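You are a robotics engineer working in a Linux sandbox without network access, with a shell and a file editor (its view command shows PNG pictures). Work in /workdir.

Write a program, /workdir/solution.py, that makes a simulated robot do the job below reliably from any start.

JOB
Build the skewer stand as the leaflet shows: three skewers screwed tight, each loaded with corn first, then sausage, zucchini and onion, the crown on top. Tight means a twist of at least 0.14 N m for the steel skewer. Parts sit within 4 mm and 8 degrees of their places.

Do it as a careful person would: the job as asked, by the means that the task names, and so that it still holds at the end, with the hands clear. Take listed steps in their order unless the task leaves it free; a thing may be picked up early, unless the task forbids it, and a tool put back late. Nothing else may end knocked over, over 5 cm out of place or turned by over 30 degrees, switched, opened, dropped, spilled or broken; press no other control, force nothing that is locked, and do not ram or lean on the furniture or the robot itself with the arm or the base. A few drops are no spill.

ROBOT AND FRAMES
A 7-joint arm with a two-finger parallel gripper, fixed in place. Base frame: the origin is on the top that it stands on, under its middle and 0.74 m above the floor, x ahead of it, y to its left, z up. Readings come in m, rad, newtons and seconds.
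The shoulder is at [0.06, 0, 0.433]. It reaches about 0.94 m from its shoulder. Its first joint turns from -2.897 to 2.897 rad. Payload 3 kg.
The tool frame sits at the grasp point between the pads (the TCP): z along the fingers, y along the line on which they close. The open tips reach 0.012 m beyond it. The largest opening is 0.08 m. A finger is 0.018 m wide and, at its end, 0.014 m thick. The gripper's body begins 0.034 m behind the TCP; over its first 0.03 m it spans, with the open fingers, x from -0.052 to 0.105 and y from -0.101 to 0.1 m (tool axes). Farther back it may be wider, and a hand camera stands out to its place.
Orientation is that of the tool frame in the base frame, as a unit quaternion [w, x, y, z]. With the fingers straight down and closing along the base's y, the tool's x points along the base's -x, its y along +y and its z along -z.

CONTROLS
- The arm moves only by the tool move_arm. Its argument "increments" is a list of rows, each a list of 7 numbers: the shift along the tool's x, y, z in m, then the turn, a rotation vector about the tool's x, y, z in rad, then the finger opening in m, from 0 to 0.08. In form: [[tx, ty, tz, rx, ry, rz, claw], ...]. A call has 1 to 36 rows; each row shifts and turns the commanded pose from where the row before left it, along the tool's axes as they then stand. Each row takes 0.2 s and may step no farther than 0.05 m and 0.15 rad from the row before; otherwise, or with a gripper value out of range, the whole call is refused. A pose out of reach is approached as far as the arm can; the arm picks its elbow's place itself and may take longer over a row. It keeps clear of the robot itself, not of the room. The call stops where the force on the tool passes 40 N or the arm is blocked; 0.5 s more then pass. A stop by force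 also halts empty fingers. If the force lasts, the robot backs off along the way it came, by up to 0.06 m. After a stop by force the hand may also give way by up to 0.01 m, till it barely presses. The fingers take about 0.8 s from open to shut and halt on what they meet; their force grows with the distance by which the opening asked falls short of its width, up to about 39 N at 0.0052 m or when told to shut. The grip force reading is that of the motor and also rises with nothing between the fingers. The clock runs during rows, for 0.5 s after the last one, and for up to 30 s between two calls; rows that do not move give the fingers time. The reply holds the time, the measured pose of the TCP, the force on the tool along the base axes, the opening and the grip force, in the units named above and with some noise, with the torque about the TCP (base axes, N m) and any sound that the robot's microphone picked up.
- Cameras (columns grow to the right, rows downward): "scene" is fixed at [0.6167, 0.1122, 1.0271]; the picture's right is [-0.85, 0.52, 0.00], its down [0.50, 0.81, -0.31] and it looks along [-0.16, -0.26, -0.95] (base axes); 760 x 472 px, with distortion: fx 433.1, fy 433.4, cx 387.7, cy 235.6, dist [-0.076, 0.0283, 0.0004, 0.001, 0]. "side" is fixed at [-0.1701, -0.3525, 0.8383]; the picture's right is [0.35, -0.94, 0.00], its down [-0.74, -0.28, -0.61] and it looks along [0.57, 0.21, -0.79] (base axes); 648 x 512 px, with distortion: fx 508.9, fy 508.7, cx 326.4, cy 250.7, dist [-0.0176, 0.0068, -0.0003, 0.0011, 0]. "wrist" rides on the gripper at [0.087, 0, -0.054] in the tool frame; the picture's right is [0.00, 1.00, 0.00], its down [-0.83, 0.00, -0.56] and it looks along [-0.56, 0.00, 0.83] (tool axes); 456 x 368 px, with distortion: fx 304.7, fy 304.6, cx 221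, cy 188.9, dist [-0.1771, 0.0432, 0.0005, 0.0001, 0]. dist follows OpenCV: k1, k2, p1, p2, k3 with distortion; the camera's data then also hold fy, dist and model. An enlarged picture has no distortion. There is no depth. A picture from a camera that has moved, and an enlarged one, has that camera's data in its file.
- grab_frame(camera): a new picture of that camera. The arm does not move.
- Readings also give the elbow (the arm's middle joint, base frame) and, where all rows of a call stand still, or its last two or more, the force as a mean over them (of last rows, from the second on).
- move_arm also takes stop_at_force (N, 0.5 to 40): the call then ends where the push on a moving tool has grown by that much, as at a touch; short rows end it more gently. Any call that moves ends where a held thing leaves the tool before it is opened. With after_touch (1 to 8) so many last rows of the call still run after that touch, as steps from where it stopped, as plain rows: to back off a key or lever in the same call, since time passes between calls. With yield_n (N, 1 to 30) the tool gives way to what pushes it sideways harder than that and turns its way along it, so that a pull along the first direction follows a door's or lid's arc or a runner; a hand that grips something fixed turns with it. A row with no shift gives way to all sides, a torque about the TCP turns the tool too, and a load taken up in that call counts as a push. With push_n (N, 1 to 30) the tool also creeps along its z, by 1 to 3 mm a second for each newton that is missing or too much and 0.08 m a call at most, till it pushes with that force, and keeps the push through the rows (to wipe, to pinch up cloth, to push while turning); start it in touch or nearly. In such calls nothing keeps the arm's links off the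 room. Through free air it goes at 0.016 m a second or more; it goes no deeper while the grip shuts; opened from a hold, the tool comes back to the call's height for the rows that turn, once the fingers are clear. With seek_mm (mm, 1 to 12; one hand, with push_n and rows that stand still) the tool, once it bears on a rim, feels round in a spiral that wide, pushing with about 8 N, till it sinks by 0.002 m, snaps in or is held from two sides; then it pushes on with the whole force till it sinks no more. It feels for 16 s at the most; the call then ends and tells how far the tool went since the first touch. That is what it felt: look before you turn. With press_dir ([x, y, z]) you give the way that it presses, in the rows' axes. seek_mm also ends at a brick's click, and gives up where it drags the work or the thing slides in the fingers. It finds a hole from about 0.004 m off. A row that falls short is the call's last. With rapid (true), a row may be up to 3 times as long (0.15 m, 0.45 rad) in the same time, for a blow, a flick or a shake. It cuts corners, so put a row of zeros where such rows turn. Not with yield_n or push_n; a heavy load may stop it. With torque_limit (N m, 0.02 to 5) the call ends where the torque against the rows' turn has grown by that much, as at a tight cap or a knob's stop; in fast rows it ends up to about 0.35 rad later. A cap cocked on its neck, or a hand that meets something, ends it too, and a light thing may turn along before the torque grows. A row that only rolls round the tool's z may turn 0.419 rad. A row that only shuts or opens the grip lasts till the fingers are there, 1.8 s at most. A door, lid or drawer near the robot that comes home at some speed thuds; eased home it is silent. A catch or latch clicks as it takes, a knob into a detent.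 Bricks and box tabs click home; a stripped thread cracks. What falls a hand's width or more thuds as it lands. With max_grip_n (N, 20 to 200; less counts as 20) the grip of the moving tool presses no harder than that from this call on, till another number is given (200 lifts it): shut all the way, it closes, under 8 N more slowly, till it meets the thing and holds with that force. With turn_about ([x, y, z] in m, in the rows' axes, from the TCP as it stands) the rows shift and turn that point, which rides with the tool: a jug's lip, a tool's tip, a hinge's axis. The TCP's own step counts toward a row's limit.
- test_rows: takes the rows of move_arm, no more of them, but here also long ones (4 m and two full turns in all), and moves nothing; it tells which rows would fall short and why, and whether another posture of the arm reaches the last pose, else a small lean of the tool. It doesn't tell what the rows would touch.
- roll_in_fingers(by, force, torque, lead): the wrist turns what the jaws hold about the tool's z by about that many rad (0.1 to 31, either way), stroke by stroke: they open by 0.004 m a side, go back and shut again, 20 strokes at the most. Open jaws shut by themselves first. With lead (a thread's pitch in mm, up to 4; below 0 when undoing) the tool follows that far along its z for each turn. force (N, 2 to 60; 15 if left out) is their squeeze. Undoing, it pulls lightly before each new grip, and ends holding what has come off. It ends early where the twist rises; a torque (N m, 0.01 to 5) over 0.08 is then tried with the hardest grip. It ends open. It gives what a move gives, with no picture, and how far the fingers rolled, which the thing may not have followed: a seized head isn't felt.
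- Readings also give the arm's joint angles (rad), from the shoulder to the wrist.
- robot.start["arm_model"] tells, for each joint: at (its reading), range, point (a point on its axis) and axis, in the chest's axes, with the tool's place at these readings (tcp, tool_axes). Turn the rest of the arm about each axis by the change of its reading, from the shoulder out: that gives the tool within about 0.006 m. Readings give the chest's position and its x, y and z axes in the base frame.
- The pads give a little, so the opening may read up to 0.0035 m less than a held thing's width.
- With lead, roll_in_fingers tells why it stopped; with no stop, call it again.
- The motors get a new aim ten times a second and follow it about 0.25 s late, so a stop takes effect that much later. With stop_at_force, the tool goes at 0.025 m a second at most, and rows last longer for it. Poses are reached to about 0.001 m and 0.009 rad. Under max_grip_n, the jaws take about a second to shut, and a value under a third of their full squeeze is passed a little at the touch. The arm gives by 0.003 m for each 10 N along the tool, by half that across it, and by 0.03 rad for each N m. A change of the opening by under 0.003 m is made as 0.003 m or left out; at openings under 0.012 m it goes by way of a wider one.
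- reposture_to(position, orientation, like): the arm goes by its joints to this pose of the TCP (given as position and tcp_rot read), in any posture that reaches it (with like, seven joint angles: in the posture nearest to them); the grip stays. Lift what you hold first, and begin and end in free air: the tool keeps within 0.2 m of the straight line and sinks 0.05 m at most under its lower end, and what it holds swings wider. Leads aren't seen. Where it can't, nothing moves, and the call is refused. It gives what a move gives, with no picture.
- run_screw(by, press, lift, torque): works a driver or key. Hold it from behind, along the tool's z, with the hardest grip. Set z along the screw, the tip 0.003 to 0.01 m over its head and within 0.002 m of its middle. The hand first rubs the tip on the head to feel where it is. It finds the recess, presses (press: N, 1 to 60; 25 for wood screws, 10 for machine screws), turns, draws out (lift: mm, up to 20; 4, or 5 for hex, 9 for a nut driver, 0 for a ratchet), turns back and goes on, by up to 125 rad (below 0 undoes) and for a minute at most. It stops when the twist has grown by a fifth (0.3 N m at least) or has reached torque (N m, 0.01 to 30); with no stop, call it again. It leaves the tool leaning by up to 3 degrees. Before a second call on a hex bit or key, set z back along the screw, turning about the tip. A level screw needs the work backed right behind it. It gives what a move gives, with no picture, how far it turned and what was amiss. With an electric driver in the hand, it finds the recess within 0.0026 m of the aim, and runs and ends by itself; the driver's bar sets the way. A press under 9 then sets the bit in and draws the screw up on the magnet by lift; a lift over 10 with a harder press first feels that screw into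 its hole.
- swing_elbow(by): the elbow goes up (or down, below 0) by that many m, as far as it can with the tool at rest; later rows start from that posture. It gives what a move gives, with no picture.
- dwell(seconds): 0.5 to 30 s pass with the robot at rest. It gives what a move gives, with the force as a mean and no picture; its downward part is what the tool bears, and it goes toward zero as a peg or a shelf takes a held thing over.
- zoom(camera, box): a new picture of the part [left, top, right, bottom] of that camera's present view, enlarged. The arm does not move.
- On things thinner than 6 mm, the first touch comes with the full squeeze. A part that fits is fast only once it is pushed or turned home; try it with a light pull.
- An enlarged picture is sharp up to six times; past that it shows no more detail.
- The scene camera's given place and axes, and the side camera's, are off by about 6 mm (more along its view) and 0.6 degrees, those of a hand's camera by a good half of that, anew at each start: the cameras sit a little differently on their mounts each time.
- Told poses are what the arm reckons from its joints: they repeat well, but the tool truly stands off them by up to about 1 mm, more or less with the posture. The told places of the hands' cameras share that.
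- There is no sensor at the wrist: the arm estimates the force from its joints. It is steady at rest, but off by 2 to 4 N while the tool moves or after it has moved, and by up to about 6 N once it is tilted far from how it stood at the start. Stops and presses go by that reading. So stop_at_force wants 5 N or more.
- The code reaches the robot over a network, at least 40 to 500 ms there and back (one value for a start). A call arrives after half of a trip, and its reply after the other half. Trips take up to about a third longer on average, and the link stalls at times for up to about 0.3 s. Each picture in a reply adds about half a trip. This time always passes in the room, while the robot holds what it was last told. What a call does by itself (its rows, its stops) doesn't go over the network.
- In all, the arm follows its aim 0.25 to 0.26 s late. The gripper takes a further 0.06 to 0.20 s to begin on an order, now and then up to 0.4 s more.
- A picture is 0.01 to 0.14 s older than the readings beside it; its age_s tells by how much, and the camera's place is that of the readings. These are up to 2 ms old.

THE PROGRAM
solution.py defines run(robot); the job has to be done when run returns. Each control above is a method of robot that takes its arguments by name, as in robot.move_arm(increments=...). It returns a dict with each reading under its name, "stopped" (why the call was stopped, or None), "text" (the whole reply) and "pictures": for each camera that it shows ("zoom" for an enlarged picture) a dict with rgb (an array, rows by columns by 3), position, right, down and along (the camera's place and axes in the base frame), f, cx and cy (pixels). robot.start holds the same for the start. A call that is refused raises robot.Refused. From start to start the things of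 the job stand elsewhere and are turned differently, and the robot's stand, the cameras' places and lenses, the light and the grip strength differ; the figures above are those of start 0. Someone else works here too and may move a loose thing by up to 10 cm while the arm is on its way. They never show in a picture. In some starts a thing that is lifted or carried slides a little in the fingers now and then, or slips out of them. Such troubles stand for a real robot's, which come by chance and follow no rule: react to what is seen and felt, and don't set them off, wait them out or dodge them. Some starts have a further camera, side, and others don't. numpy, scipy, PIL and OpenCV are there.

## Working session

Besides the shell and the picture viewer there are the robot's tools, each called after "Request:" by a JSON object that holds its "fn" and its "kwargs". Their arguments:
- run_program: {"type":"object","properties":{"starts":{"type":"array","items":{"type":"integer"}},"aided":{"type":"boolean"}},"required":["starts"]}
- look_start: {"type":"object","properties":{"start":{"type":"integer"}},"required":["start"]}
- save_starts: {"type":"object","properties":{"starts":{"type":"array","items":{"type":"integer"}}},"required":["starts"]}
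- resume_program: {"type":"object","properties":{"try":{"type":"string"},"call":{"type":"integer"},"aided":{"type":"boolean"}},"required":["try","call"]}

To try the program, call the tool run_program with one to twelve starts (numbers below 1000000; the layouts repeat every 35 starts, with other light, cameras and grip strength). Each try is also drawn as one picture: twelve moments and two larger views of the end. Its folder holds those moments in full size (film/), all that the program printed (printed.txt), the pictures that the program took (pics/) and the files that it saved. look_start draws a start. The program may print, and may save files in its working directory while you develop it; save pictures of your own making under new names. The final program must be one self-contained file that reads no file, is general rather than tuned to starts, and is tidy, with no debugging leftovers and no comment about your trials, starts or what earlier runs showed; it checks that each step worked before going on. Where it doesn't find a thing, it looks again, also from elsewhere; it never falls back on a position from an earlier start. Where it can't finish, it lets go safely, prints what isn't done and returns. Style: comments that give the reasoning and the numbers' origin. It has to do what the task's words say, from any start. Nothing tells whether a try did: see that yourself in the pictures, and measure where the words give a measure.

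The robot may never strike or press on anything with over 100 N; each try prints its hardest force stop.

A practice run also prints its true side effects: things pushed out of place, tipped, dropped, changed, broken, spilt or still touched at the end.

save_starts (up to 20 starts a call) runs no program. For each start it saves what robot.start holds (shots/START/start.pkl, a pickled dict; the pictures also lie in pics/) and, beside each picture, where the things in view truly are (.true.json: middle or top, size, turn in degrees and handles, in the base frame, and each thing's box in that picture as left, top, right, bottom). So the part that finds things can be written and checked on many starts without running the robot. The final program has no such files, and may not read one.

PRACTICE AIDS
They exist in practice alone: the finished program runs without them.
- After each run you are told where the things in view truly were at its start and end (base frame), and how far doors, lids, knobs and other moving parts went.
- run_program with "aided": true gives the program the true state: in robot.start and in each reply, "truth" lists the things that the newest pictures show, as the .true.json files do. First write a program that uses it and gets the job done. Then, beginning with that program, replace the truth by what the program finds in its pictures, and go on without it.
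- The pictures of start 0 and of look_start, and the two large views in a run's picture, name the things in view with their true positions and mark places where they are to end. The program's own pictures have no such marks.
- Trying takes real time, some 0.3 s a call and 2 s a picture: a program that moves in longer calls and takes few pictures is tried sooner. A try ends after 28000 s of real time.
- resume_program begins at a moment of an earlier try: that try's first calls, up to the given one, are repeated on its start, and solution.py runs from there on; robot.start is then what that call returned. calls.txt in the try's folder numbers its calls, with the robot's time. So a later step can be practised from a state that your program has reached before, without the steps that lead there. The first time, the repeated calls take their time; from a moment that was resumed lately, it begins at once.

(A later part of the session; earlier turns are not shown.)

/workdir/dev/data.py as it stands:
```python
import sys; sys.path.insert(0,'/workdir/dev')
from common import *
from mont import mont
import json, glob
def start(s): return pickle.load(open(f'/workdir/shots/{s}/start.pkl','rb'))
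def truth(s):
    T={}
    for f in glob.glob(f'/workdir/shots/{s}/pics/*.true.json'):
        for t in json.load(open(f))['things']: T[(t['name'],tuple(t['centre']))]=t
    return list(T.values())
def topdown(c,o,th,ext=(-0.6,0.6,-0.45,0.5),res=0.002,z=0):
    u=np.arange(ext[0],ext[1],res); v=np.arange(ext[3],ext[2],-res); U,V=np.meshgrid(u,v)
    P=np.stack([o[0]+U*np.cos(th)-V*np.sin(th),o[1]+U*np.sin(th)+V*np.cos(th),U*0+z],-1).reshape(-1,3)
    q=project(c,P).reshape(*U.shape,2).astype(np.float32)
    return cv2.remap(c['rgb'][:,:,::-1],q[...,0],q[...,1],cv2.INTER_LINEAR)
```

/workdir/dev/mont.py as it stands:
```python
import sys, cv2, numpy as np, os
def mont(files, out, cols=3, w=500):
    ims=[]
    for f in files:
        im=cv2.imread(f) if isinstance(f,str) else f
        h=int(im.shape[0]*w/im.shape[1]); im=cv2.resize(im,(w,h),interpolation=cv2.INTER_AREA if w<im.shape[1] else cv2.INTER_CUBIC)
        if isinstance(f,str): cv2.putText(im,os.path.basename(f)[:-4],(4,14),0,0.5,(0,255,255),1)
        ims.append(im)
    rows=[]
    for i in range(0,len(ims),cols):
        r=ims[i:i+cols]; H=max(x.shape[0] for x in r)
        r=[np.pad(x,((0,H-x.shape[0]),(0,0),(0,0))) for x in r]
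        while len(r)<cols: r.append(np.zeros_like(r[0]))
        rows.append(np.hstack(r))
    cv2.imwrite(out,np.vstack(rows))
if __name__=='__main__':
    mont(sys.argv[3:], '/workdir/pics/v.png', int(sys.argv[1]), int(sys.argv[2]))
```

```bash
cd /workdir && cat src/j_hand.py src/k_job.py; cat dev/trace.py dev/brief.sh dev/sub.py
```

```text
# ---------------------------------------------------------------------------- handling parts

# Where a part catches on a rim, it is tried again this far aside (tool axes), on two rings
# round the aim. The camera is least sure along x, so that comes first.
PECKS = [np.zeros(3), *circle(0.0011, 0, 6)[[0, 3, 1, 4, 2, 5]], *circle(0.0022, 0, 10)[[0, 5, 1, 6, 9, 4, 2, 7, 8, 3]]]


def squared(frame, height):
    """A part's pose in tool axes once the flat pads have closed on it at this height."""
    axis = unit(frame[:3, 2] * [1, 0, 1])
    turn = pose(turn=np.cross(frame[:3, 2], axis)) @ frame
    return pose(place(frame, height * UP) * [1, 0, 1] - height * axis, turn[:3, :3])


class Handler(Scout):
    """Takes parts, watches them in the fingers, and lets them go."""

    def __init__(self, robot):
        super().__init__(robot)
        self.in_sight = None  # the held part's pose as the camera measured it last

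    def first_in_reach(self, plans, what):
        for plan in plans[:4]:
            route = self.layout.route(self.arm.tool, plan.path[-1], self.arm.reading["opening"], self.held)
            if route.gap > LEAST and self.arm.reaches(route.path + list(plan.path[::-1])):
                return plan
        raise Setback(f"there is no way to {what}")

    def in_vain(self, part, plan, why):
        """Note a failed try, so that the next goes for another part or comes from another side."""
        part.misses += 1
        self.layout.bumps.append(plan.path[0])
        return Setback(f"the {part.kind} {why}")

    def close_in(self, part, planner):
        """Bring the open fingers to just before a part, looking on the way. Returns the plan."""
        for _ in range(3):
            plan = self.first_in_reach(planner(), f"reach the {part.kind}")
            planned = part.pose
            self.arm.opening = 0.08
            self.travel(plan.path[-1])
            views = [self.look()]
            self.notice(views[0])
            self.watch_pan(views[0])
            if part not in self.layout.loose or part.belief < SURE:
                raise self.in_vain(part, plan, "is not where it was")
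            self.locate(part, views)
            plan = self.layout.adapted(plan, planned, part)
            if plan is None:
                continue
            planned, self.way_out, self.arm.opening = part.pose, plan.path, plan.opening
            self.move(plan.path[:1:-1], rest=2)
            views.append(self.look())
            if not self.locate(part, views):
                raise self.in_vain(part, plan, "does not look as it should")
            plan = self.layout.adapted(plan, planned, part)
            if plan is not None:
                self.way_out = plan.path
                return plan
            self.withdraw()
        raise Setback(f"the {part.kind} cannot be approached")

    def make_room(self, part):
        """Pull a slice to a better place, if it lies where the hand would hardly get round it."""
        if any(plan.gap > ENOUGH / 2 for plan in self.layout.plan_take(part, self.arm.tool)):
            return
        pull = self.layout.best_pull(part, self.arm.tool)
        if pull is None or not self.layout.plan_drag(part, pull, self.arm.tool):
            return
        plan = self.close_in(part, lambda: self.layout.plan_drag(part, pull, self.arm.tool))
        self.move([shifted(plan.path[0], 0.005 * UP)])
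        self.arm.sink(0.009, gently=0.009)
        self.move(self.arm.tool @ plan.work[1:], push_n=TOUCH)
        part.pose, part.seen_from = shifted(part.pose, pull), np.inf
        self.way_out = descents(self.arm.tool[None], 0.1)[0]
        self.withdraw()

    def take(self, part, puts):
        if part.kind in FOODS:
            self.make_room(part)
        plan = self.close_in(part, lambda: self.layout.plan_take(part, self.arm.tool, puts))
        height, width = GRIPS[part.kind]
        self.move(plan.path[1::-1], stop_at_force=TOUCH)
        self.arm.grip(0.0, max_grip_n=20 if part.kind in FOODS else 200)  # food gets the gentlest grip
        self.held = Part(part.kind, squared(inverse(self.arm.tool) @ part.pose, height))
        self.in_sight = self.measure_held(self.look(), self.held.pose, 0.002).pose
        if not self.gripping():
            self.let_go()
            raise self.in_vain(part, plan, "is not between the fingers")
        self.layout.loose.remove(part)
        self.withdraw()

    def gripping(self):
        """Whether the opening fits the held part; the pads give by up to 0.0035."""
        return -0.004 < self.arm.reading["opening"] - GRIPS[self.held.kind][1] < 0.003

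    def measure_held(self, view, guess, reach):
        doubt = np.array([0.5, 0.5, 0.5, 12, 12, 12 * (self.held.kind == "crown")]) * reach
        if self.held.kind == "skewer":
            doubt[2:5] = 0
        found = fit(SHAPES[self.held.kind], view.tool @ guess, [view], doubt, reach)
        return found._replace(pose=inverse(view.tool) @ found.pose)

    def check_grip(self, view):
        """Compare the held part with how it looked when it was gripped, and follow it if it has slid."""
        if not self.gripping():
            raise Setback(f"the {self.held.kind} has slipped")
        now = max((self.measure_held(view, self.in_sight, reach) for reach in (0.002, 0.008)), key=lambda one: one.support)
        outline = circle(0.015, top_of(self.held.kind), 8)
        before, after = (view.pixels(place(view.tool @ frame, outline)) for frame in (self.in_sight, now.pose))
        slide = np.linalg.norm(after - before, axis=1).mean() * np.linalg.norm(place(view.tool, now.pose[:3, 3]) - view.eye) / view.focal[0]
        if now.support < 0.4 or slide > 0.002:
            raise Setback(f"the {self.held.kind} has slid in the fingers")
        if slide > 0.0007:
            self.held.pose = squared(now.pose @ inverse(self.in_sight) @ self.held.pose, GRIPS[self.held.kind][0])
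            self.in_sight = now.pose

    def let_go(self):
        self.arm.grip(min(GRIPS[self.held.kind][1] + RELEASE, 0.08))
        self.held = None

    def set_down(self):
        """Stand the held part on a free, level place, to take it anew."""
        held = self.held
        for spot_ in self.layout.free_places(held.kind, self.arm.tool[:3, 3])[:12]:
            yaws = YAWS[:16:4] if held.kind == "crown" else YAWS[:1]
            plans = [plan for yaw in yaws for plan in self.layout.plan_put(held, pose(spot_) @ yaw, HOVER - GRIPS[held.kind][0], self.arm.tool)]
            plans = [plan for plan in plans if plan.gap > ENOUGH]
            if plans:
                break
        plan = self.first_in_reach(plans, f"set the {held.kind} down")
        self.travel(plan.path[-1])
        self.way_out = plan.path
        self.move([shifted(plan.path[0], 0.02 * UP)])
        self.arm.sink(0.028, gently=0.028)
        part = Part(held.kind, self.layout.room.flat(self.arm.tool @ held.pose))
        self.let_go()
        self.layout.loose.append(part)
        self.withdraw()

    def lower_onto(self, plan, deep_enough):
        """Line the held part up by eye and lower it along a plan, till its underside is deep enough."""
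        on_pan = inverse(self.layout.pan) @ plan.path[0] @ self.held.pose
        drop = plan.path[-1, 2, 3] - plan.path[0, 2, 3]
        self.travel(plan.path[-1])
        self.way_out = descents(plan.path[:1], max(drop, HOVER - plan.path[0, 2, 3]))[0]
        for aside in PECKS:
            view = self.look()
            self.check_grip(view)
            self.locate_pan(view)
            goal = self.layout.pan @ on_pan @ inverse(self.held.pose)
            goal = shifted(goal, goal[:3, :3] @ aside * [1, 1, 0])
            self.arm.steer(self.held.pose[:3, 3], place(goal, self.held.pose[:3, 3]), 4)
            self.arm.sink(self.arm.tool[2, 3] - goal[2, 3], gently=2.5 * ABOVE)
            if self.gripping() and (self.arm.tool @ self.held.pose)[2, 3] < deep_enough:
                return
            self.move([shifted(goal, (drop + 0.003) * UP), shifted(goal, drop * UP)], rest=1)
        raise Setback(f"the {self.held.kind} does not go on")

    def get_free(self):
        """Open the fingers unless they hold a loose part, and get the hand up."""
        if self.held and not self.gripping():
            self.let_go()
        elif not self.held and self.arm.reading["grip_force"] > 5:
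            self.arm.grip(min(self.arm.reading["opening"] + RELEASE, 0.08))
        self.withdraw()

    def recover(self):
        """After a setback: get the hand up and empty, and find out where things are now."""
        held, below = self.held, self.arm.tool[:3, 3] * [1, 1, 0]
        self.get_free()
        if held and not self.held:
            self.arm.opening = 0.08
            self.search({held.kind: len(self.sure_of(held.kind)) + 1}, [below])
        if self.surveyed:
            self.unwind()
            self.follow_pan()
        if self.held:
            self.set_down()


# ---------------------------------------------------------------------------- the job

TRIES = 8  # for each part
LEAD = 0.001  # the thread's pitch
SPIN = 23.0  # a skewer is seated after three turns; its rod then slips in the fingers, at about 0.1 N m
TIGHT = 0.14  # N m, as the job asks


class Builder(Handler):
    """The leaflet's steps. Each can be begun again after a setback."""

    def steps(self):
        steps = {"find the parts": self.survey}
        for index in range(3):
            steps[f"screw on skewer {index + 1}"] = partial(self.screw_on, index)
            steps[f"tighten skewer {index + 1}"] = partial(self.tighten, index)
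        for kind, index in product(FOODS, range(3)):
            steps[f"put {kind} on skewer {index + 1}"] = partial(self.load, kind, index)
        return {**steps, "put the crown on": partial(self.load, "crown", 2)}

    def persist(self, name, step, recover):
        """Do a step, recovering and trying again after each setback; returns whether it is done."""
        for attempt in range(TRIES):
            try:
                if attempt:
                    recover()
                step()
                return True
            except (Setback, self.robot.Refused) as why:
                print(f"Try {attempt + 1} to {name} failed: {why}")
        return False

    def fetch(self, kind, puts):
        """Take the part of this kind that is surest and, of equals, nearest to the robot."""
        self.unwind()
        self.search({kind: 1})
        parts = [part for part in self.layout.loose if part.kind == kind]
        if not parts:
            raise Setback(f"no {kind} is to be seen")
        self.take(min(parts, key=lambda part: apart(part.spot, SHOULDER) - 2 * part.belief + 0.3 * part.misses), puts)

    def turning(self, index, start, angle, step=0.13, lead=0.0):
        """Poses that turn the hand clockwise about a stud, sinking by lead for each turn."""
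        stud = self.layout.stud(index)
        return [stud @ pose(-lead * part / TURN * UP, -part * UP) @ inverse(stud) @ start
                for part in np.linspace(0, angle, 2 + int(abs(angle) / step))[1:]]

    def set_on(self, index):
        """Set a skewer on its stud. Returns the plan for turning it, with the fingers still on its rod."""
        self.fetch("skewer", lambda held: self.layout.plan_strokes(index, held))
        plan = self.first_in_reach(self.layout.plan_strokes(index, self.held), "screw the skewer on")
        down = plan._replace(path=np.array([shifted(plan.path[0], -0.004 * UP), plan.path[-1]]))
        self.lower_onto(down, (THREAD_START + STUD_TOP) / 2)
        self.held = None
        self.layout.stacks[index].append("skewer")
        return plan

    def reach_down(self, plans, what):
        """Put the open fingers round a skewer that is on its stud. Returns the plan for turning it."""
        plan = self.first_in_reach(plans, f"grip the skewer's {what}")
        self.arm.opening = plan.opening
        self.travel(plan.path[-1])
        self.way_out = plan.path
        self.move(plan.path[::-1], stop_at_force=TOUCH + 2)
        return plan

    def screw_on(self, index):
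        """Spin a skewer down by its rod, stroke by stroke."""
        plan = self.reach_down(self.layout.plan_strokes(index), "rod") if self.layout.stacks[index] else self.set_on(index)
        start = self.arm.tool
        self.way_out = descents(start[None], HOVER - start[2, 3])[0]
        # Each stroke returns the way it went, so the fingers find the rod where they left
        # it. Only an upright hand turns quickly without straying.
        step = 0.3 if tilt(start) > np.pi - 0.05 else 0.14
        there = [start, *self.turning(index, start, plan.work, step, LEAD)]
        there, back = there + there[-1:] * 2, there[::-1] + there[:1] * 2
        rows = self.arm.rows(there + back, start, [0.0] * len(there) + [plan.opening] * len(back))
        self.arm.opening = plan.opening
        for _ in range(int(np.ceil(SPIN / plan.work))):
            if not self.arm.send(rows, rapid=True):
                raise Setback(self.arm.reading["stopped"])
        self.withdraw()

    def wrench(self, index, plan):
        """Grip a skewer's foot, turn it, let go and turn back. Returns the twist that was felt."""
        def torque():
            return self.arm.reading["wrist_torque"][2]

        start = self.arm.tool
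        self.arm.grip(0.0, max_grip_n=200)
        if abs(self.arm.reading["opening"] - 2 * FOOT_RADIUS) > 0.004:
            raise Setback("the skewer's foot is not between the fingers")
        before = torque()
        self.move(self.turning(index, start, plan.work, 0.03))
        loaded = torque()
        self.arm.grip(plan.opening)
        twist = loaded - (before + torque()) / 2
        self.move([start])
        return twist

    def tighten(self, index):
        """The thin rod slips before it is tight, so the last turns are made by the foot.

        There the pads slip at about 0.25 N m, which the thread bears. The torque reading
        wanders by 0.08 N m, so the twist has to be felt in two of four turns.
        """
        self.unwind()
        self.follow_pan()
        plan = self.reach_down(self.layout.plan_tighten(index), "foot")
        twists = [self.wrench(index, plan) for _ in range(4)]
        self.withdraw()
        if sorted(twists)[-2] < TIGHT:
            raise Setback("the skewer does not feel tight")

    def load(self, kind, index):
        layout, stack = self.layout, self.layout.stacks[index]
        if kind not in stack:
            self.fetch(kind, lambda held: layout.plan_load(held, index, self.arm.tool))
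            plan = self.first_in_reach(layout.plan_load(self.held, index, self.arm.tool), f"put the {kind} on")
            self.lower_onto(plan, TIPS - 0.008)
            self.let_go()
            stack.append(kind)
            self.withdraw()
        self.arm.grip(0.08)
        if not self.in_place(Part(kind, layout.home(kind, index))):
            # It may only be hidden. It has gone astray if there is a loose one too many.
            if self.search({kind: layout.missing(kind) + 1}):
                stack.remove(kind)
                raise Setback(f"the {kind} is not on the stand")
            print(f"The {kind} went on, but could not be seen in its place.")

    def stand_clear(self):
        """Leave the hand empty and high over the table."""
        self.get_free()
        if self.held:
            self.set_down()
        if self.layout:
            angle, _, _, twist, _, _ = polar(self.arm.tool)
            self.travel(from_polar([angle, 0.4, 0.4, twist, 0, 0]))


def run(robot):
    builder = Builder(robot)
    left = builder.steps()
    for name, step in list(left.items()):
        if not builder.persist(name, step, builder.recover):
            break
        del left[name]
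    builder.persist("take the hand away", builder.stand_clear, builder.get_free)
    print(f"Not done: {', '.join(left)}." if left else "The stand is built.")
# dev only: prints what the job does, and the truth beside it when aided
import time as _time, traceback as _tb, pickle
np.set_printoptions(precision=4,suppress=True,linewidth=200)
_KIND={'corn wheel':'corn','sausage slice':'sausage','zucchini slice':'zucchini','onion slice':'onion','steel skewer':'skewer','skewer crown':'crown','skewer pan':'pan'}
class _Spy:
    def __init__(s,r): s.r=r; s.start=r.start; s.Refused=r.Refused; s.n=0; s.t=0; s.truth=r.start.get('truth')
    def __getattr__(s,name):
        f=getattr(s.r,name)
        def g(**k):
            s.n+=1; o=f(**k); s.t=o.get('time',s.t)
            if o.get('truth'): s.truth=o['truth']
            _CALLS.append((s.n,s.t,name,*[o.get(k) for k in ('position','tcp_rot','joint angles','wrist_force','wrist_torque','opening','stopped','truth')]))
            heard=[l for l in o['text'].split('\n') if l.startswith('heard')]
            if o.get('stopped') or heard: _say(s,'  !',(o.get('stopped') or '').split(';')[0].replace('the force on the tool changed by as much as was asked','touch')[:150],*heard,'z',o['position'][2],'F',o['wrist_force'])
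            return o
        return g
_OUT=open('trace.txt','w'); _CALLS=[]
def _say(r,*a): print('%d/%.0f'%(r.n,r.t),*a,file=_OUT,flush=True)
def print(*a,_p=print,**k):
    _p(*a,**k)
    if 'file' not in k: _p('>>',*a,file=_OUT,flush=True)
def _near(r,kind,p):
    c=[t for t in (r.truth or []) if _KIND.get(t['name'])==kind]
    if not c: return ''
    t=min(c,key=lambda t:np.linalg.norm(np.array(t['centre'])-p)); return 'true-est %s tilt %s'%(((np.array(t['centre'])-p)*1e3).round(1),t['tilt'])
def _mid(kind,P): return place(P,(0.0105,0,0.017) if kind=='crown' else (0,0,(FOODS[kind].height if kind in FOODS else 0.156)/2))
def _wrap(cls,name,after,before=None):
    f=getattr(cls,name)
    def g(self,*a,**k):
        if before: before(self,*a,**k)
        o=f(self,*a,**k)
        if after: after(self,o,*a,**k)
        return o
    setattr(cls,name,g)
_VIEWS=[]
def _looked(s,v): (_VIEWS.append((s.robot.n,v.opening,dict(position=v.told[:3,3],right=v.told[:3,0],down=v.told[:3,1],along=v.told[:3,2]))),_keep(s))
_wrap(Scout,'look',_looked)
def _state(s):
    L=s.layout
    return dict(error=s.camera.error,wood=s.camera.wood,seat=s.camera.seat,room=(L.room.corner,*L.room.frames),pan=L.pan,order=L.order,stacks=[list(x) for x in L.stacks],loose=[(p.kind,p.pose,p.belief) for p in L.loose],held=s.held and (s.held.kind,s.held.pose,s.in_sight))
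_STATES={}
def _keep(s):
    if s.layout: _STATES[s.robot.n]=_state(s)
def _surveyed(s,o):
    _say(s.robot,'surveyed; seat',(s.camera.error[:3,3]*1e3).round(1),'pan',s.layout.pan[:2,3],_near(s.robot,'pan',place(s.layout.pan,(0.0117,0,0.013))),{k:[round(float(p.belief),1) for p in s.layout.loose if p.kind==k] for k in NEEDED})
_wrap(Scout,'survey',_surveyed)
_wrap(Scout,'locate',lambda s,o,part,views:(len(views)>1 or not o) and _say(s.robot,'  locate',len(views),part.kind,o,part.spot.round(3),'tilt %.0f'%np.degrees(tilt(part.pose)),_near(s.robot,part.kind,_mid(part.kind,part.pose))))
_wrap(Handler,'close_in',lambda s,p,part,*a:_say(s.robot,'  plan gap %.0f lean %.2f r %.2f twist %.0f q3 %.2f'%(p.gap*1e3,np.pi-tilt(p.path[0]),apart(part.spot,SHOULDER),np.degrees(polar(p.path[0])[3]),s.arm.reading['joint angles'][2])))
def _cg(s,view):
    _keep(s); P=view.tool@s.held.pose; now=s.measure_held(view,s.in_sight,0.002); d=inverse(s.in_sight)@now.pose
    _say(s.robot,'  held o',s.arm.reading['opening'],'ref-est',((s.in_sight-s.held.pose)[:3,3]*1e3).round(1),'now-ref',((now.pose-s.in_sight)[:3,3]*1e3).round(1),'%.1f deg s%.2f'%(np.degrees(np.linalg.norm(rotation_vector(d))),now.support),_near(s.robot,s.held.kind,_mid(s.held.kind,P)))
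_wrap(Handler,'check_grip',None,_cg)
_wrap(Scout,'locate_pan',lambda s,o,v:apart(s._pan[:3,3],s.layout.pan[:3,3])>0.0006 and _say(s.robot,'  pan moved',((s.layout.pan-s._pan)[:2,3]*1e3).round(1),'%.2f deg'%np.degrees(rotation_vector(s.layout.pan@inverse(s._pan))[2])),lambda s,v:setattr(s,'_pan',s.layout.pan))
_wrap(Scout,'follow_pan',lambda s,o:_say(s.robot,'  follow_pan',((s.layout.pan-s._pan0)[:2,3]*1e3).round(1),'%.2f deg'%np.degrees(rotation_vector(s.layout.pan@inverse(s._pan0))[2]),_near(s.robot,'pan',place(s.layout.pan,(0.0117,0,0.013)))),lambda s:setattr(s,'_pan0',s.layout.pan))
def _st(a,o,point,target,n): a._aim=(point,target); a._off=(place(a.tool,point)-target)[:2]
_wrap(Arm,'steer',_st)
_wrap(Arm,'sink',lambda a,o,*x,**k:k and _say(a.robot,'  sink off',(a._off*1e3).round(1),'->',((place(a.tool,a._aim[0])-a._aim[1])[:2]*1e3).round(1),'z %.4f'%place(a.tool,a._aim[0])[2]))
_wrap(Arm,'swing_to',None,lambda a,g:a.robot.n>40 and _say(a.robot,'  reposture from',np.round(a.reading['joint angles'],2)))
for _n in ('screw_on','tighten','load','set_down'):
    _wrap(Builder,_n,None,lambda s,*a,_n=_n:(_keep(s),_say(s.robot,_n.upper(),*a)))
def _tr(s,index,*a): _say(s.robot,'  skewer',[(t['centre'][2],t['yaw'],t['tilt']) for t in (s.robot.truth or []) if t['name']=='steel skewer' and apart(t['centre'],s.layout.stud(index)[:3,3])<0.02])
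_wrap(Builder,'screw_on',lambda s,o,i:_tr(s,i)); _wrap(Builder,'tighten',lambda s,o,i:(_tr(s,i),))
_wrap(Builder,'wrench',lambda s,o,*a:_say(s.robot,'  twist %.2f'%o,_CALLS[-4][8]))
_wrap(Scout,'in_place',lambda s,o,part:_say(s.robot,'  in_place',o,'looks',sum(v[0]>s._n0 for v in _VIEWS),_near(s.robot,part.kind,_mid(part.kind,part.pose))),lambda s,p:setattr(s,'_n0',s.robot.n))
def _sw(a):
    out=unit(Posture(a.tool[None]).wrist[0]-SHOULDER); left,e=unit(np.cross(UP,out)),a.reading['elbow']-SHOULDER
    return np.arctan2(e@left,e@np.cross(out,left))
_wrap(Arm,'lift_elbow',lambda a,o:abs(a._s[0])>0.2 and _say(a.robot,'  elbow %.2f -> %.2f q3 %.2f'%(a._s[0],_sw(a),a.reading['joint angles'][2]),((a.tool-a._s[1])[:3,3]*1e3).round(1)),lambda a:setattr(a,'_s',(_sw(a),a.tool)))
_wrap(Layout,'best_pull',lambda s,o,part,like:print('pull',part.kind,o))
_run=run
def run(robot):
    spy=_Spy(robot); t0=_time.time()
    try: _run(spy)
    except Exception: print(_tb.format_exc())
    finally:
        _say(spy,'END real %.0f cpu %.0f'%(_time.time()-t0,_time.process_time())); pickle.dump((_STATES,_VIEWS,_CALLS),open('states.pkl','wb'))
#!/bin/bash
# the unusual lines of a run's traces
for d in /workdir/runs/$1; do echo "== $(basename $d) $(tail -1 $d/trace.txt) pecks: $(awk '/SCREW_ON|LOAD/{if(n>1)printf "%s:%d ",k,n; n=0;k=$2$3} /sink off/{n++} END{if(n>1)printf "%s:%d",k,n}' $d/trace.txt)"
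grep -B${2:-0} -A${3:-0} ">>\|left the tool\|blocked\|limit at\|in_place False\|crack" $d/trace.txt | cut -c1-175; done
def sub(p,*pairs):
    p='/workdir/'+p; s=open(p).read()
    for a,b in zip(pairs[::2],pairs[1::2]):
        if isinstance(a,tuple):
            i=s.index(a[0]); j=s.index(a[1],i) if a[1] else len(s); s=s[:i]+b+s[j:]
        else:
            assert a in s,(p,a); s=s.replace(a,b)
    open(p,'w').write(s)
```

```bash
cd /workdir && cat dev/lib.py dev/t63.py; bash dev/brief.sh '029_start9' 8 3; bash dev/brief.sh '029_start5' 4 2; bash dev/brief.sh '029_start13' 6 1
```

```text
import sys, glob, pickle, json
sys.path.insert(0,'/workdir/dev')
exec(''.join(open(f).read() for f in sorted(glob.glob('/workdir/src/[a-y]_*.py'))))
from mont import mont
from data import truth
np.set_printoptions(precision=4,suppress=True,linewidth=200)
def surveys(only=None):
    out={}
    for f in sorted(glob.glob('/workdir/runs/01[34]_start*/log.pkl')):
        s=int(f.split('start')[1].split('/')[0])
        if only and s not in only: continue
        log,st=pickle.load(open(f,'rb')); cam=Camera(st)
        out[s]=[View(c,cam,0.08) for l,c,t in log]
    return out
def bgr(v,s=1,gam=0.8):
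    return cv2.resize((255*(v.rgb[:,:,::-1]/255.)**gam).astype(np.uint8),None,fx=s,fy=s,interpolation=cv2.INTER_CUBIC)
def dots(im,q,s=1,col=(0,0,255),r=0):
    for p in q: cv2.circle(im,tuple(np.round((p+0.5)*s-0.5).astype(int)),r,col,-1)
def show(L,cols,w): mont(L,'/workdir/pics/v.png',cols,w)
KIND={'corn wheel':'corn','sausage slice':'sausage','zucchini slice':'zucchini','onion slice':'onion','steel skewer':'skewer','skewer crown':'crown','skewer pan':'pan'}
def true_pose(t,room=None):
    k=KIND[t['name']]; c=np.array(t['centre']); yaw=np.radians(t['yaw'])
    if k=='pan': return pose(c*[1,1,0],(yaw-np.pi/2)*UP)@pose((-0.0117,0,0))
    if k=='crown': return pose(c-0.017*UP,(yaw+np.pi/2)*UP)@pose((-0.0105,0,0))
    P=pose(c)
    if t['tilt']>3 and room is not None and k in FOODS:
        l=place(inverse(room.frames[1]),c); d=np.r_[l[:2]-BOARD[0,:2],BOARD[1,:2]-l[:2]]; i=d.argmin()
        out=room.corner[:3,:3]@[[-1,0,0],[0,-1,0],[1,0,0],[0,1,0]][i]
        P=pose(c,np.cross(UP,out)*np.radians(t['tilt']))
    return P@pose(-(FOODS[k].height if k in FOODS else SKEWER_LENGTH)/2*UP)
def true_layout(s):
    room=Room(*pickle.load(open('/workdir/dev/rooms.pkl','rb'))[s]); T=[t for t in truth(s) if t['name'] in KIND]
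    lay=Layout(room,[true_pose(t) for t in T if t['name']=='skewer pan'][0])
    lay.loose=[Part(KIND[t['name']],true_pose(t,room)) for t in T if t['name']!='skewer pan']
    return lay
def load(run):
    d=glob.glob(f'/workdir/runs/{run}')[0]; log,st=pickle.load(open(d+'/log.pkl','rb')); cam=Camera(st)
    files=[f for f in sorted(glob.glob(d+'/pics/*_wrist.png'),key=lambda f:int(f.split('/')[-1].split('_')[0])) if '/000_' not in f]
    assert len(files)>=len(log),(len(files),len(log))
    for e,f in zip(log,files):
        e['file']=f; e['view']=View(dict(e['pic'],rgb=cv2.imread(f)[:,:,::-1]),cam,e['opening'])
    return log,st,cam
def offsets(shape,frame,v,reach=0.002):
    """rows: body xyz, along xyz, outward offset (m), clear, for the points in view"""
    E=shape(place(inverse(frame),v.eye)); tagged=[]
    p=Probe(v,shape,frame,reach); o,c=p.peaks()
    return np.c_[E[p.use,:6],o,c]
def calibrated(run,s):
    log,st,cam=load(run); lay=true_layout(s); cam.wood=wood_colour([e['view'] for e in log[:7]])
    V=[e['view'] for e in log if e['tag'].startswith('pan')]
    f=fit(pan_shape,lay.pan,V,(0.003,0.003,0,0,0,0.03),0.012,seat_doubt=(0.003,0.003,0.007,0.006,0.006,0.006))
    f=fit(pan_shape,f.pose,V,(0.001,0.001,0,0,0,0.01),0.003,seat_doubt=(0.002,0.002,0.002,0.004,0.004,0.004))
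    cam.doubt=0.002
    for e in log: e['view']=View(dict(e['pic'],rgb=cv2.imread(e['file'])[:,:,::-1]),cam,e['opening'])
    return log,cam,f.pose
def crop(v,P,size,pts=None,n=380,gam=0.7):
    q=v.pixels(P); h=size*v.focal[0]/np.linalg.norm(P-v.eye)/2; k=2*h/n
    M=np.array([[k,0,q[0]-h],[0,k,q[1]-h]]); im=cv2.warpAffine(bgr(v,1,gam),M,(n,n),flags=cv2.INTER_CUBIC|cv2.WARP_INVERSE_MAP)
    if pts is not None:
        for p in (v.pixels(pts)-q+h)/k: cv2.circle(im,tuple(np.round(p).astype(int).clip(-999,999)),1,(0,0,255),-1)
    return im
def drawn(v,shape,frame,size,z=0.012,**k): return crop(v,place(frame,(0,0,z)),size,place(frame,shape(place(inverse(frame),v.eye))[:,:3]),**k)
def quick(s):
    """the calibrated views of run 016, from the stored calibration"""
    log,st,cam=load(f'016_start{s}'); cam.error,cam.wood,pan=pickle.load(open('/workdir/dev/cal.pkl','rb'))[s]; cam.doubt=0.002
    for e in log: e['view']=View(dict(e['pic'],rgb=cv2.imread(e['file'])[:,:,::-1]),cam,e['opening'])
    return log,cam,pan
class Replay:
    """views and states of a traced run"""
    def __init__(s,run):
        s.dir=glob.glob(f'/workdir/runs/{run}')[0]; d=pickle.load(open(s.dir+'/states.pkl','rb')); s.states,s.views=d[:2]; s.calls=d[2] if len(d)>2 else None
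        s.files=[f for f in sorted(glob.glob(s.dir+'/pics/*_wrist.png'),key=lambda f:int(f.split('/')[-1].split('_')[0])) if '/000_' not in f]
    def state(s,n):
        ks=sorted(s.states); return s.states[max([k for k in ks if k<=n] or ks[:1])]
    def builder(s,n):
        st=s.state(n); b=Builder.__new__(Builder); b.camera=Camera.__new__(Camera); b.camera.__dict__.update(error=st['error'],wood=st['wood'],seat=st['seat'],doubt=0.002)
        L=b.layout=Layout(Room(*st['room']),st['pan']); L.order=st.get('order',(0,1,2)); L.stacks=[list(x) for x in st['stacks']]; L.loose=[Part(*p) for p in st['loose']]
        b.held=st['held'] and Part(*st['held'][:2]); b.in_sight=st['held'] and st['held'][2]; return b
    def view(s,n,b=None):
        b=b or s.builder(n); k=min(range(len(s.views)),key=lambda k:abs(s.views[k][0]-n)); f=s.files[k]
        j=json.load(open(f[:-4]+'.json')); j['rgb']=cv2.imread(f)[:,:,::-1]
        if len(s.views[k])>2: j.update(s.views[k][2])
        j.setdefault('f',j.get('fx')); return View(j,b.camera,s.views[k][1])
def masked(v): im=bgr(v); im[v.open==0]=im[v.open==0]//2+np.uint8([60,0,0]); return im
def true_at(R,n,room):
    """true parts at call n of an aided run (the newest truth that lists them)"""
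    T=next((c[10] for c in R.calls if c[0]>=n and c[10]),None)
    return [Part(KIND[t['name']],true_pose(t,room)) for t in T or [] if t['name'] in KIND and t['name']!='skewer pan']
def fk(s,q):
    """joint points and axes in the base frame"""
    m=pickle.load(open(f'/workdir/shots/{s}/start.pkl','rb'))['arm_model']; T=pose((0,0,0.433)); pts=[];axs=[]
    for k in range(7):
        p,a=np.array(m['point'][k]),unit(np.array(m['axis'][k])); pts.append(place(T,p)); axs.append(T[:3,:3]@a)
        T=T@pose(p,a*(q[k]-m['at'][k]))@pose(-p)
    return np.array(pts),np.array(axs),T@pose(m['tcp'],np.transpose(m['tool_axes']))
def tool_of(c): w,x,y,z=c[4]; return pose(c[3],Rotation.from_quat([x,y,z,w]).as_matrix())
from lib import *
import re
ims=[]
for run in ('029_start1','029_start5','029_start6','029_start9','029_start12','029_start13','029_start14','027_start19','027_start2','027_start24','027_start26'):
    R=Replay(run); T=open(R.dir+'/trace.txt').read(); T=T[T.index('LOAD crown'):]
    for m in list(re.finditer(r'(\d+)/\d+   held',T))[:2]:
        n=int(m.group(1)); b=R.builder(n); v=R.view(n,b); out=[]
        if not b.held or b.in_sight is None: continue
        n0=max(k[0] for k in R.views if k[0]<n-2 and k[1]<0.03) ; v0=R.view(n0,b); f0=b.measure_held(v0,b.in_sight,0.002)
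        for r in (0.002,0.008):
            f=b.measure_held(v,b.in_sight,r); out.append('s%.2f n%d d%s %.1f'%(f.support,f.count,((f.pose-b.in_sight)[:3,3]*1e3).round(1),np.degrees(np.linalg.norm(rotation_vector(f.pose@inverse(b.in_sight))))))
        print(run,n,'grip s%.2f'%f0.support,*out,sep=' | ')
        if run in('029_start1','027_start19') and len(ims)<8:
            ims+=[drawn(v0,crown_shape,v0.tool@b.in_sight,0.12,n=440),drawn(v,crown_shape,v.tool@b.in_sight,0.12,n=440)]
show(ims,4,440)
== 029_start9 656/1244 END real 1328 cpu 43 pecks: SCREW_ON2:18 LOADonion:3 
114/237   twist 0.24 0.0285
118/244   twist 0.03 0.0285
119/246   skewer [(0.092, 91.0, 0)]
119/246 SCREW_ON 1
124/252   locate 2 skewer True [ 0.051 -0.415  0.   ] tilt 0 true-est [124.6  -2.5   0. ] tilt 0
124/252   plan gap 30 lean 0.00 r 0.41 twist 69 q3 -0.72
131/267   elbow 0.30 -> 0.23 q3 -0.57 [0.4 0.  0. ]
132/267   held o 0.0059 ref-est [0.3 0.1 0. ] now-ref [-0.7 -0.1 -0. ] 0.0 deg s0.96 true-est [-46.8  63.5 -20.1] tilt 0
>> Try 1 to screw on skewer 2 failed: the pan is not where it was
135/272   elbow -0.23 -> -0.12 q3 -0.41 [-0.3  0.   0.8]
142/281   follow_pan [0.3 6.1] -2.66 deg true-est [-0.4  0.2  0. ] tilt 0
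142/281 SET_DOWN
--
300/585   ! stopped in row 6: touch z 0.16 F [-1.5, 0.8, 1.0]
300/585   sink off [ 0.1 -0.6] -> [ 0.5 -0.8] z 0.0249
302/586   held o 0.0055 ref-est [-0.2  0.1  0. ] now-ref [-0.1 -0.   0. ] 0.0 deg s0.94 true-est [ 1.3 -0.9 -0. ] tilt 1
307/593   ! stopped in row 6: touch z 0.16 F [-0.5, 0.2, 0.1]
307/593   sink off [-0.1 -0.2] -> [ 0.5 -0.2] z 0.0249
309/594   held o 0.0055 ref-est [-0.2  0.1  0. ] now-ref [-0.2 -0.1  0. ] 0.0 deg s0.96 true-est [ 1.6 -0.9  0.2] tilt 2
314/600   ! stopped in row 8: touch z 0.1602 F [-1.4, -0.6, 0.8]
314/600   sink off [ 0.2 -0.2] -> [-0.1 -0.3] z 0.0251
>> Try 1 to screw on skewer 3 failed: the skewer does not go on
324/614   follow_pan [-4.2  2. ] -2.90 deg true-est [-1.  -0.5  0. ] tilt 0
324/614 SET_DOWN
328/625   ! stopped in row 22: touch z 0.1353 F [-1.5, 0.4, -0.3]
--
636/1212   in_place True looks 1 true-est [1.  0.1 0. ] tilt 0
636/1212 LOAD crown 2
641/1220   locate 2 crown True [ 0.145 -0.265  0.   ] tilt 0 true-est [-11.3 -14.6   0. ] tilt 0
641/1220   plan gap 18 lean 0.45 r 0.28 twist 35 q3 -0.44
648/1230   held o 0.0226 ref-est [-0.3 -0.1  0.6] now-ref [-0.2 -0.2  0.1] 0.4 deg s0.79 true-est [ -8.  -15.5   0.8] tilt 0
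650/1236   sink off [-0.1  0.1] -> [-0.6 -0.3] z 0.1466
654/1240   in_place True looks 1 true-est [-0.4  0.8  0. ] tilt 0
656/1244   elbow -0.27 -> -0.19 q3 -0.41 [ 0.  -0.1 -0.1]
>> The stand is built.
656/1244 END real 1328 cpu 43
== 029_start5 618/1228 END real 1287 cpu 65 pecks: SCREW_ON0:2 
185/439 SCREW_ON 2
190/446   locate 2 skewer True [ 0.406 -0.018  0.   ] tilt 0 true-est [0.2 0.1 0. ] tilt 0
190/446   plan gap 30 lean 0.15 r 0.35 twist 3 q3 0.17
197/457   held o 0.0056 ref-est [-0.3 -0.3 -0. ] now-ref [0.2 0.5 0. ] 0.0 deg s0.79 true-est [ 0.8  0.2 -0. ] tilt 0
>> Try 1 to screw on skewer 3 failed: the pan is not where it was
206/470   follow_pan [ 5.7 -1.7] 2.34 deg true-est [ 0.2 -0.7  0. ] tilt 0
206/470 SET_DOWN
--
271/654   elbow -0.45 -> -0.20 q3 0.29 [ 0.1 -0.4  0.1]
274/656   locate 2 corn True [0.388 0.482 0.   ] tilt 0 true-est [ 0.7 -0.9  0. ] tilt 0
274/656   plan gap 28 lean 0.45 r 0.58 twist 27 q3 0.23
281/668   held o 0.0451 ref-est [ 0.7 -0.   0.4] now-ref [ 0.3  0.  -0.2] 0.2 deg s0.71 true-est [-0.8 -0.2  0.4] tilt 0
>> Try 1 to put corn on skewer 1 failed: the pan is not where it was
290/680   follow_pan [-4.8  3.4] 3.17 deg true-est [ 0.4 -0.4  0. ] tilt 0
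290/680 SET_DOWN
--
452/951   in_place True looks 1 true-est [0.2 0.  0. ] tilt 0
452/951 LOAD zucchini 1
455/962   elbow -0.59 -> -0.12 q3 0.22 [-0.1  0.5  0.5]
458/964   locate 2 zucchini False [0.526 0.323 0.009] tilt 0 true-est [-43.3 -26.6   0. ] tilt 0
>> Try 1 to put zucchini on skewer 2 failed: the zucchini does not look as it should
467/978   follow_pan [ 0.4 -0.6] 0.31 deg true-est [ 0.4 -0.3  0. ] tilt 0
467/978 LOAD zucchini 1
>> Try 2 to put zucchini on skewer 2 failed: the zucchini is not where it was
478/994   follow_pan [-0.1  0.2] -0.06 deg true-est [ 0.6 -0.4  0. ] tilt 0
478/994 LOAD zucchini 1
--
573/1149   in_place True looks 1 true-est [0.2 0.1 0. ] tilt 0
573/1149 LOAD crown 2
578/1158   locate 2 crown True [ 0.368 -0.271  0.   ] tilt 0 true-est [ -6.8 -16.6   0. ] tilt 0
578/1158   plan gap 14 lean 0.00 r 0.41 twist -43 q3 -0.08
>> Try 1 to put the crown on failed: there is no way to put the crown on
590/1176   follow_pan [-0.2 -0.4] -0.11 deg true-est [ 0.7 -0.3  0. ] tilt 0
590/1176 SET_DOWN
--
601/1204   plan gap 30 lean 0.45 r 0.36 twist 12 q3 0.10
608/1214   held o 0.0227 ref-est [0.  0.  0.5] now-ref [ 0.1  0.1 -0. ] 0.4 deg s0.85 true-est [-17.6   5.    0.7] tilt 0
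613/1222   sink off [-0.5 -0.4] -> [-0.3 -0.6] z 0.1473
617/1226   in_place True looks 1 true-est [-18.2   4.1   0. ] tilt 0
>> The stand is built.
618/1228 END real 1287 cpu 65
== 029_start13 560/984 END real 1030 cpu 44 pecks: 
115/215   twist 0.28 0.0288
116/217   skewer [(0.092, 82.0, 0)]
116/217 SCREW_ON 1
121/223   locate 2 skewer True [ 0.057 -0.443  0.   ] tilt 0 true-est [0.3 0.4 0. ] tilt 0
121/223   plan gap 30 lean 0.00 r 0.44 twist 53 q3 -0.22
128/235   held o 0.0056 ref-est [ 0.3 -0.5  0. ] now-ref [-0.3  0.1 -0. ] 0.0 deg s0.98 true-est [ 0.7  0.9 -0.2] tilt 0
>> Try 1 to screw on skewer 2 failed: the pan is not where it was
137/246   follow_pan [-4.2 -5.4] 3.19 deg true-est [ 0.5 -0.3  0. ] tilt 0
--
173/370 TIGHTEN 1
181/380   follow_pan [-0.4 -1. ] -0.29 deg true-est [ 0.  -0.5  0. ] tilt 0
188/399   twist 0.12 0.0282
192/405   twist 0.05 0.0285
196/411   twist 0.13 0.0285
200/417   twist 0.16 0.0285
>> Try 1 to tighten skewer 2 failed: the skewer does not feel tight
209/429   follow_pan [-3.8 -1.9] -2.69 deg true-est [0.3 0.4 0. ] tilt 0
--
542/961   locate 2 crown True [ 0.123 -0.23   0.   ] tilt 0 true-est [-14.7 -10.3   0. ] tilt 0
542/961   plan gap 16 lean 0.45 r 0.24 twist 21 q3 -0.30
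549/969   held o 0.0229 ref-est [-0.3 -0.1  0.7] now-ref [ 0.5 -0.1 -0. ] 0.3 deg s0.79 true-est [ -9.6 -15.6  -0.3] tilt 0
554/977   sink off [0.1 0.4] -> [-0.5  0.1] z 0.1472
558/980   in_place True looks 1 true-est [-0.4 -0.2  0. ] tilt 0
560/984   elbow -0.23 -> -0.12 q3 -0.26 [ 0.  -0.7 -0.1]
>> The stand is built.
560/984 END real 1030 cpu 44
```

```bash
cd /workdir && sed -n '/SCREW_ON 2/,/TIGHTEN 2/p' runs/029_start9/trace.txt | cut -c1-170 | head -90; sed -n '/LOAD zucchini 1/,/LOAD zucchini 2/p' runs/029_start5/trace.txt | cut -c1-170 | head -40
```

```text
203/464 SCREW_ON 2
208/470   locate 2 skewer True [ 0.176 -0.416  0.   ] tilt 0 true-est [ 0.5 -0.6  0. ] tilt 0
208/470   plan gap 30 lean 0.00 r 0.43 twist -16 q3 -0.27
216/486   held o 0.0055 ref-est [-0.2 -0.1  0. ] now-ref [-0.4  0.1  0. ] 0.0 deg s0.96 true-est [1.1 1.  0. ] tilt 0
216/486   pan moved [-0.6 -1. ] 0.12 deg
220/492   ! stopped in row 9: touch z 0.1605 F [-1.0, 0.9, 0.9]
220/492   sink off [0.2 0.2] -> [ 0.7 -0.3] z 0.0254
222/493   held o 0.0055 ref-est [-0.2 -0.1  0. ] now-ref [-0.4  0.1  0. ] 0.0 deg s0.98 true-est [0.6 0.5 0.2] tilt 0
222/493   pan moved [ 0.2 -0.6] -0.00 deg
227/499   ! stopped in row 6: touch z 0.1604 F [-1.0, 0.9, 0.7]
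227/499   sink off [0.7 0.4] -> [0.4 0.1] z 0.0253
229/500   held o 0.0055 ref-est [-0.2 -0.1  0. ] now-ref [-0.6  0.1  0. ] 0.0 deg s0.92 true-est [ 0.6  1.1 -0.1] tilt 0
232/505   ! stopped in row 8: touch z 0.1602 F [-1.0, 1.8, 0.9]
232/505   sink off [ 0.1 -0.2] -> [ 0.5 -0.3] z 0.0251
234/506   held o 0.0055 ref-est [-0.2 -0.1  0. ] now-ref [-0.8  0.2  0. ] 0.0 deg s0.98 true-est [ 0.3  0.3 -0.1] tilt 0
239/512   ! stopped in row 6: touch z 0.1601 F [-1.6, -0.4, 1.1]
239/512   sink off [0.2 0.3] -> [0.4 0.2] z 0.0250
241/514   held o 0.0055 ref-est [-0.2  0.1  0. ] now-ref [-0.2 -0.   0. ] 0.0 deg s0.96 true-est [ 0.9  0.  -0.3] tilt 0
244/519   ! stopped in row 10: touch z 0.1604 F [-0.8, 0.3, 0.4]
244/519   sink off [-0.   0.2] -> [ 0.5 -0.2] z 0.0253
246/520   held o 0.0055 ref-est [-0.2  0.1  0. ] now-ref [-0.4 -0.2  0. ] 0.0 deg s0.98 true-est [0.7 0.7 0.3] tilt 1
251/526   ! stopped in row 6: touch z 0.1602 F [-0.2, 0.8, 0.1]
251/526   sink off [ 0.3 -0.6] -> [ 0.4 -0.6] z 0.0251
253/528   held o 0.0055 ref-est [-0.2  0.1  0. ] now-ref [-0.6 -0.   0. ] 0.0 deg s0.98 true-est [ 0.9  0.  -0.3] tilt 1
256/532   ! stopped in row 10: touch z 0.1603 F [-0.6, 0.4, -0.1]
256/532   sink off [ 0.3 -0.1] -> [ 1.3 -0.5] z 0.0252
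258/534   held o 0.0055 ref-est [-0.2  0.1  0. ] now-ref [-0.8  0.   0. ] 0.0 deg s0.96 true-est [0.5 0.7 0.1] tilt 1
263/540   ! stopped in row 6: touch z 0.1602 F [-2.0, 0.5, 0.8]
263/540   sink off [ 0.4 -0.2] -> [ 0.8 -0.1] z 0.0251
265/541   held o 0.0055 ref-est [-0.2  0.1  0. ] now-ref [-0.2  0.   0. ] 0.0 deg s0.98 true-est [0.9 0.2 0.4] tilt 1
270/548   ! stopped in row 7: touch z 0.1603 F [-1.3, 0.9, 0.6]
270/548   sink off [-0.4 -0.1] -> [ 0.6 -0.2] z 0.0252
272/549   held o 0.0055 ref-est [-0.2  0.1  0. ] now-ref [-0.5  0.1  0. ] 0.0 deg s0.94 true-est [ 0.5 -0.5  0.3] tilt 1
274/553   ! stopped in row 10: touch z 0.1602 F [-1.3, 0.6, -0.1]
274/553   sink off [-0.1  0.1] -> [ 0.1 -0.2] z 0.0251
276/554   held o 0.0055 ref-est [-0.2  0.1  0. ] now-ref [-0.7 -0.   0. ] 0.0 deg s0.96 true-est [0.5 0.6 0.2] tilt 1
278/559   ! stopped in row 10: touch z 0.1602 F [-1.0, 0.6, 0.7]
278/559   sink off [-0.1  0.1] -> [ 0.3 -0.7] z 0.0251
280/560   held o 0.0055 ref-est [-0.2  0.1  0. ] now-ref [-0.9  0.1  0. ] 0.0 deg s0.96 true-est [0.9 0.5 0.3] tilt 1
285/566   ! stopped in row 8: touch z 0.1602 F [-1.1, 0.1, -0.2]
285/566   sink off [-0.4 -0.1] -> [ 0.5 -0.5] z 0.0251
287/568   held o 0.0055 ref-est [-0.2  0.1  0. ] now-ref [-0.2 -0.1  0. ] 0.0 deg s0.94 true-est [ 1.6 -0.1  0.3] tilt 1
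289/572   ! stopped in row 10: touch z 0.1602 F [-2.1, 1.1, 0.0]
289/572   sink off [-0.2  0.1] -> [0.7 0.4] z 0.0251
291/573   held o 0.0055 ref-est [-0.2  0.1  0. ] now-ref [-0.4 -0.1  0. ] 0.0 deg s0.94 true-est [1.7 0.2 0.2] tilt 1
293/578   ! stopped in row 11: touch z 0.1601 F [-2.2, 0.2, 0.1]
293/578   sink off [-0.1  0. ] -> [ 0.7 -0.6] z 0.0250
295/579   held o 0.0055 ref-est [-0.2  0.1  0. ] now-ref [-0.9 -0.   0. ] 0.0 deg s0.96 true-est [0.5 0.3 0.1] tilt 2
300/585   ! stopped in row 6: touch z 0.16 F [-1.5, 0.8, 1.0]
300/585   sink off [ 0.1 -0.6] -> [ 0.5 -0.8] z 0.0249
302/586   held o 0.0055 ref-est [-0.2  0.1  0. ] now-ref [-0.1 -0.   0. ] 0.0 deg s0.94 true-est [ 1.3 -0.9 -0. ] tilt 1
307/593   ! stopped in row 6: touch z 0.16 F [-0.5, 0.2, 0.1]
307/593   sink off [-0.1 -0.2] -> [ 0.5 -0.2] z 0.0249
309/594   held o 0.0055 ref-est [-0.2  0.1  0. ] now-ref [-0.2 -0.1  0. ] 0.0 deg s0.96 true-est [ 1.6 -0.9  0.2] tilt 2
314/600   ! stopped in row 8: touch z 0.1602 F [-1.4, -0.6, 0.8]
314/600   sink off [ 0.2 -0.2] -> [-0.1 -0.3] z 0.0251
>> Try 1 to screw on skewer 3 failed: the skewer does not go on
324/614   follow_pan [-4.2  2. ] -2.90 deg true-est [-1.  -0.5  0. ] tilt 0
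324/614 SET_DOWN
328/625   ! stopped in row 22: touch z 0.1353 F [-1.5, 0.4, -0.3]
328/625   sink off [ 0.2 -0.2] -> [ 66.1 204.5] z 0.0002
330/627 SCREW_ON 2
335/634   locate 2 skewer True [ 0.42  -0.091  0.   ] tilt 0 true-est [0.  0.2 0. ] tilt 0
335/634   plan gap 30 lean 0.15 r 0.37 twist -9 q3 0.36
342/645   held o 0.0055 ref-est [0.4 0.  0.1] now-ref [-0.1  0.  -0. ] 0.0 deg s0.85 true-est [0.4 0.4 0.4] tilt 0
342/645   pan moved [-0.8  0.2] -0.08 deg
347/653   ! stopped in row 13: touch z 0.1535 F [-0.9, 1.3, -2.9]
347/653   sink off [ 0.5 -0. ] -> [-0.3 -0.1] z 0.0172
362/753   skewer [(0.092, -37.0, 0)]
362/753 TIGHTEN 2
452/951 LOAD zucchini 1
455/962   elbow -0.59 -> -0.12 q3 0.22 [-0.1  0.5  0.5]
458/964   locate 2 zucchini False [0.526 0.323 0.009] tilt 0 true-est [-43.3 -26.6   0. ] tilt 0
>> Try 1 to put zucchini on skewer 2 failed: the zucchini does not look as it should
467/978   follow_pan [ 0.4 -0.6] 0.31 deg true-est [ 0.4 -0.3  0. ] tilt 0
467/978 LOAD zucchini 1
>> Try 2 to put zucchini on skewer 2 failed: the zucchini is not where it was
478/994   follow_pan [-0.1  0.2] -0.06 deg true-est [ 0.6 -0.4  0. ] tilt 0
478/994 LOAD zucchini 1
483/1003   locate 2 zucchini True [0.483 0.297 0.009] tilt 0 true-est [ 0.4 -1.2  0. ] tilt 0
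483/1003   plan gap 30 lean 0.30 r 0.52 twist 25 q3 0.14
490/1013   held o 0.0406 ref-est [ 0.3 -0.   0.3] now-ref [0.2 0.1 0. ] 0.1 deg s0.80 true-est [-0.3 -1.4  0.5] tilt 0
495/1022   sink off [-0.5 -0.4] -> [0.2 0.2] z 0.1280
499/1026   in_place True looks 1 true-est [ 0.  -0.5  0. ] tilt 0
499/1026 LOAD zucchini 2
```

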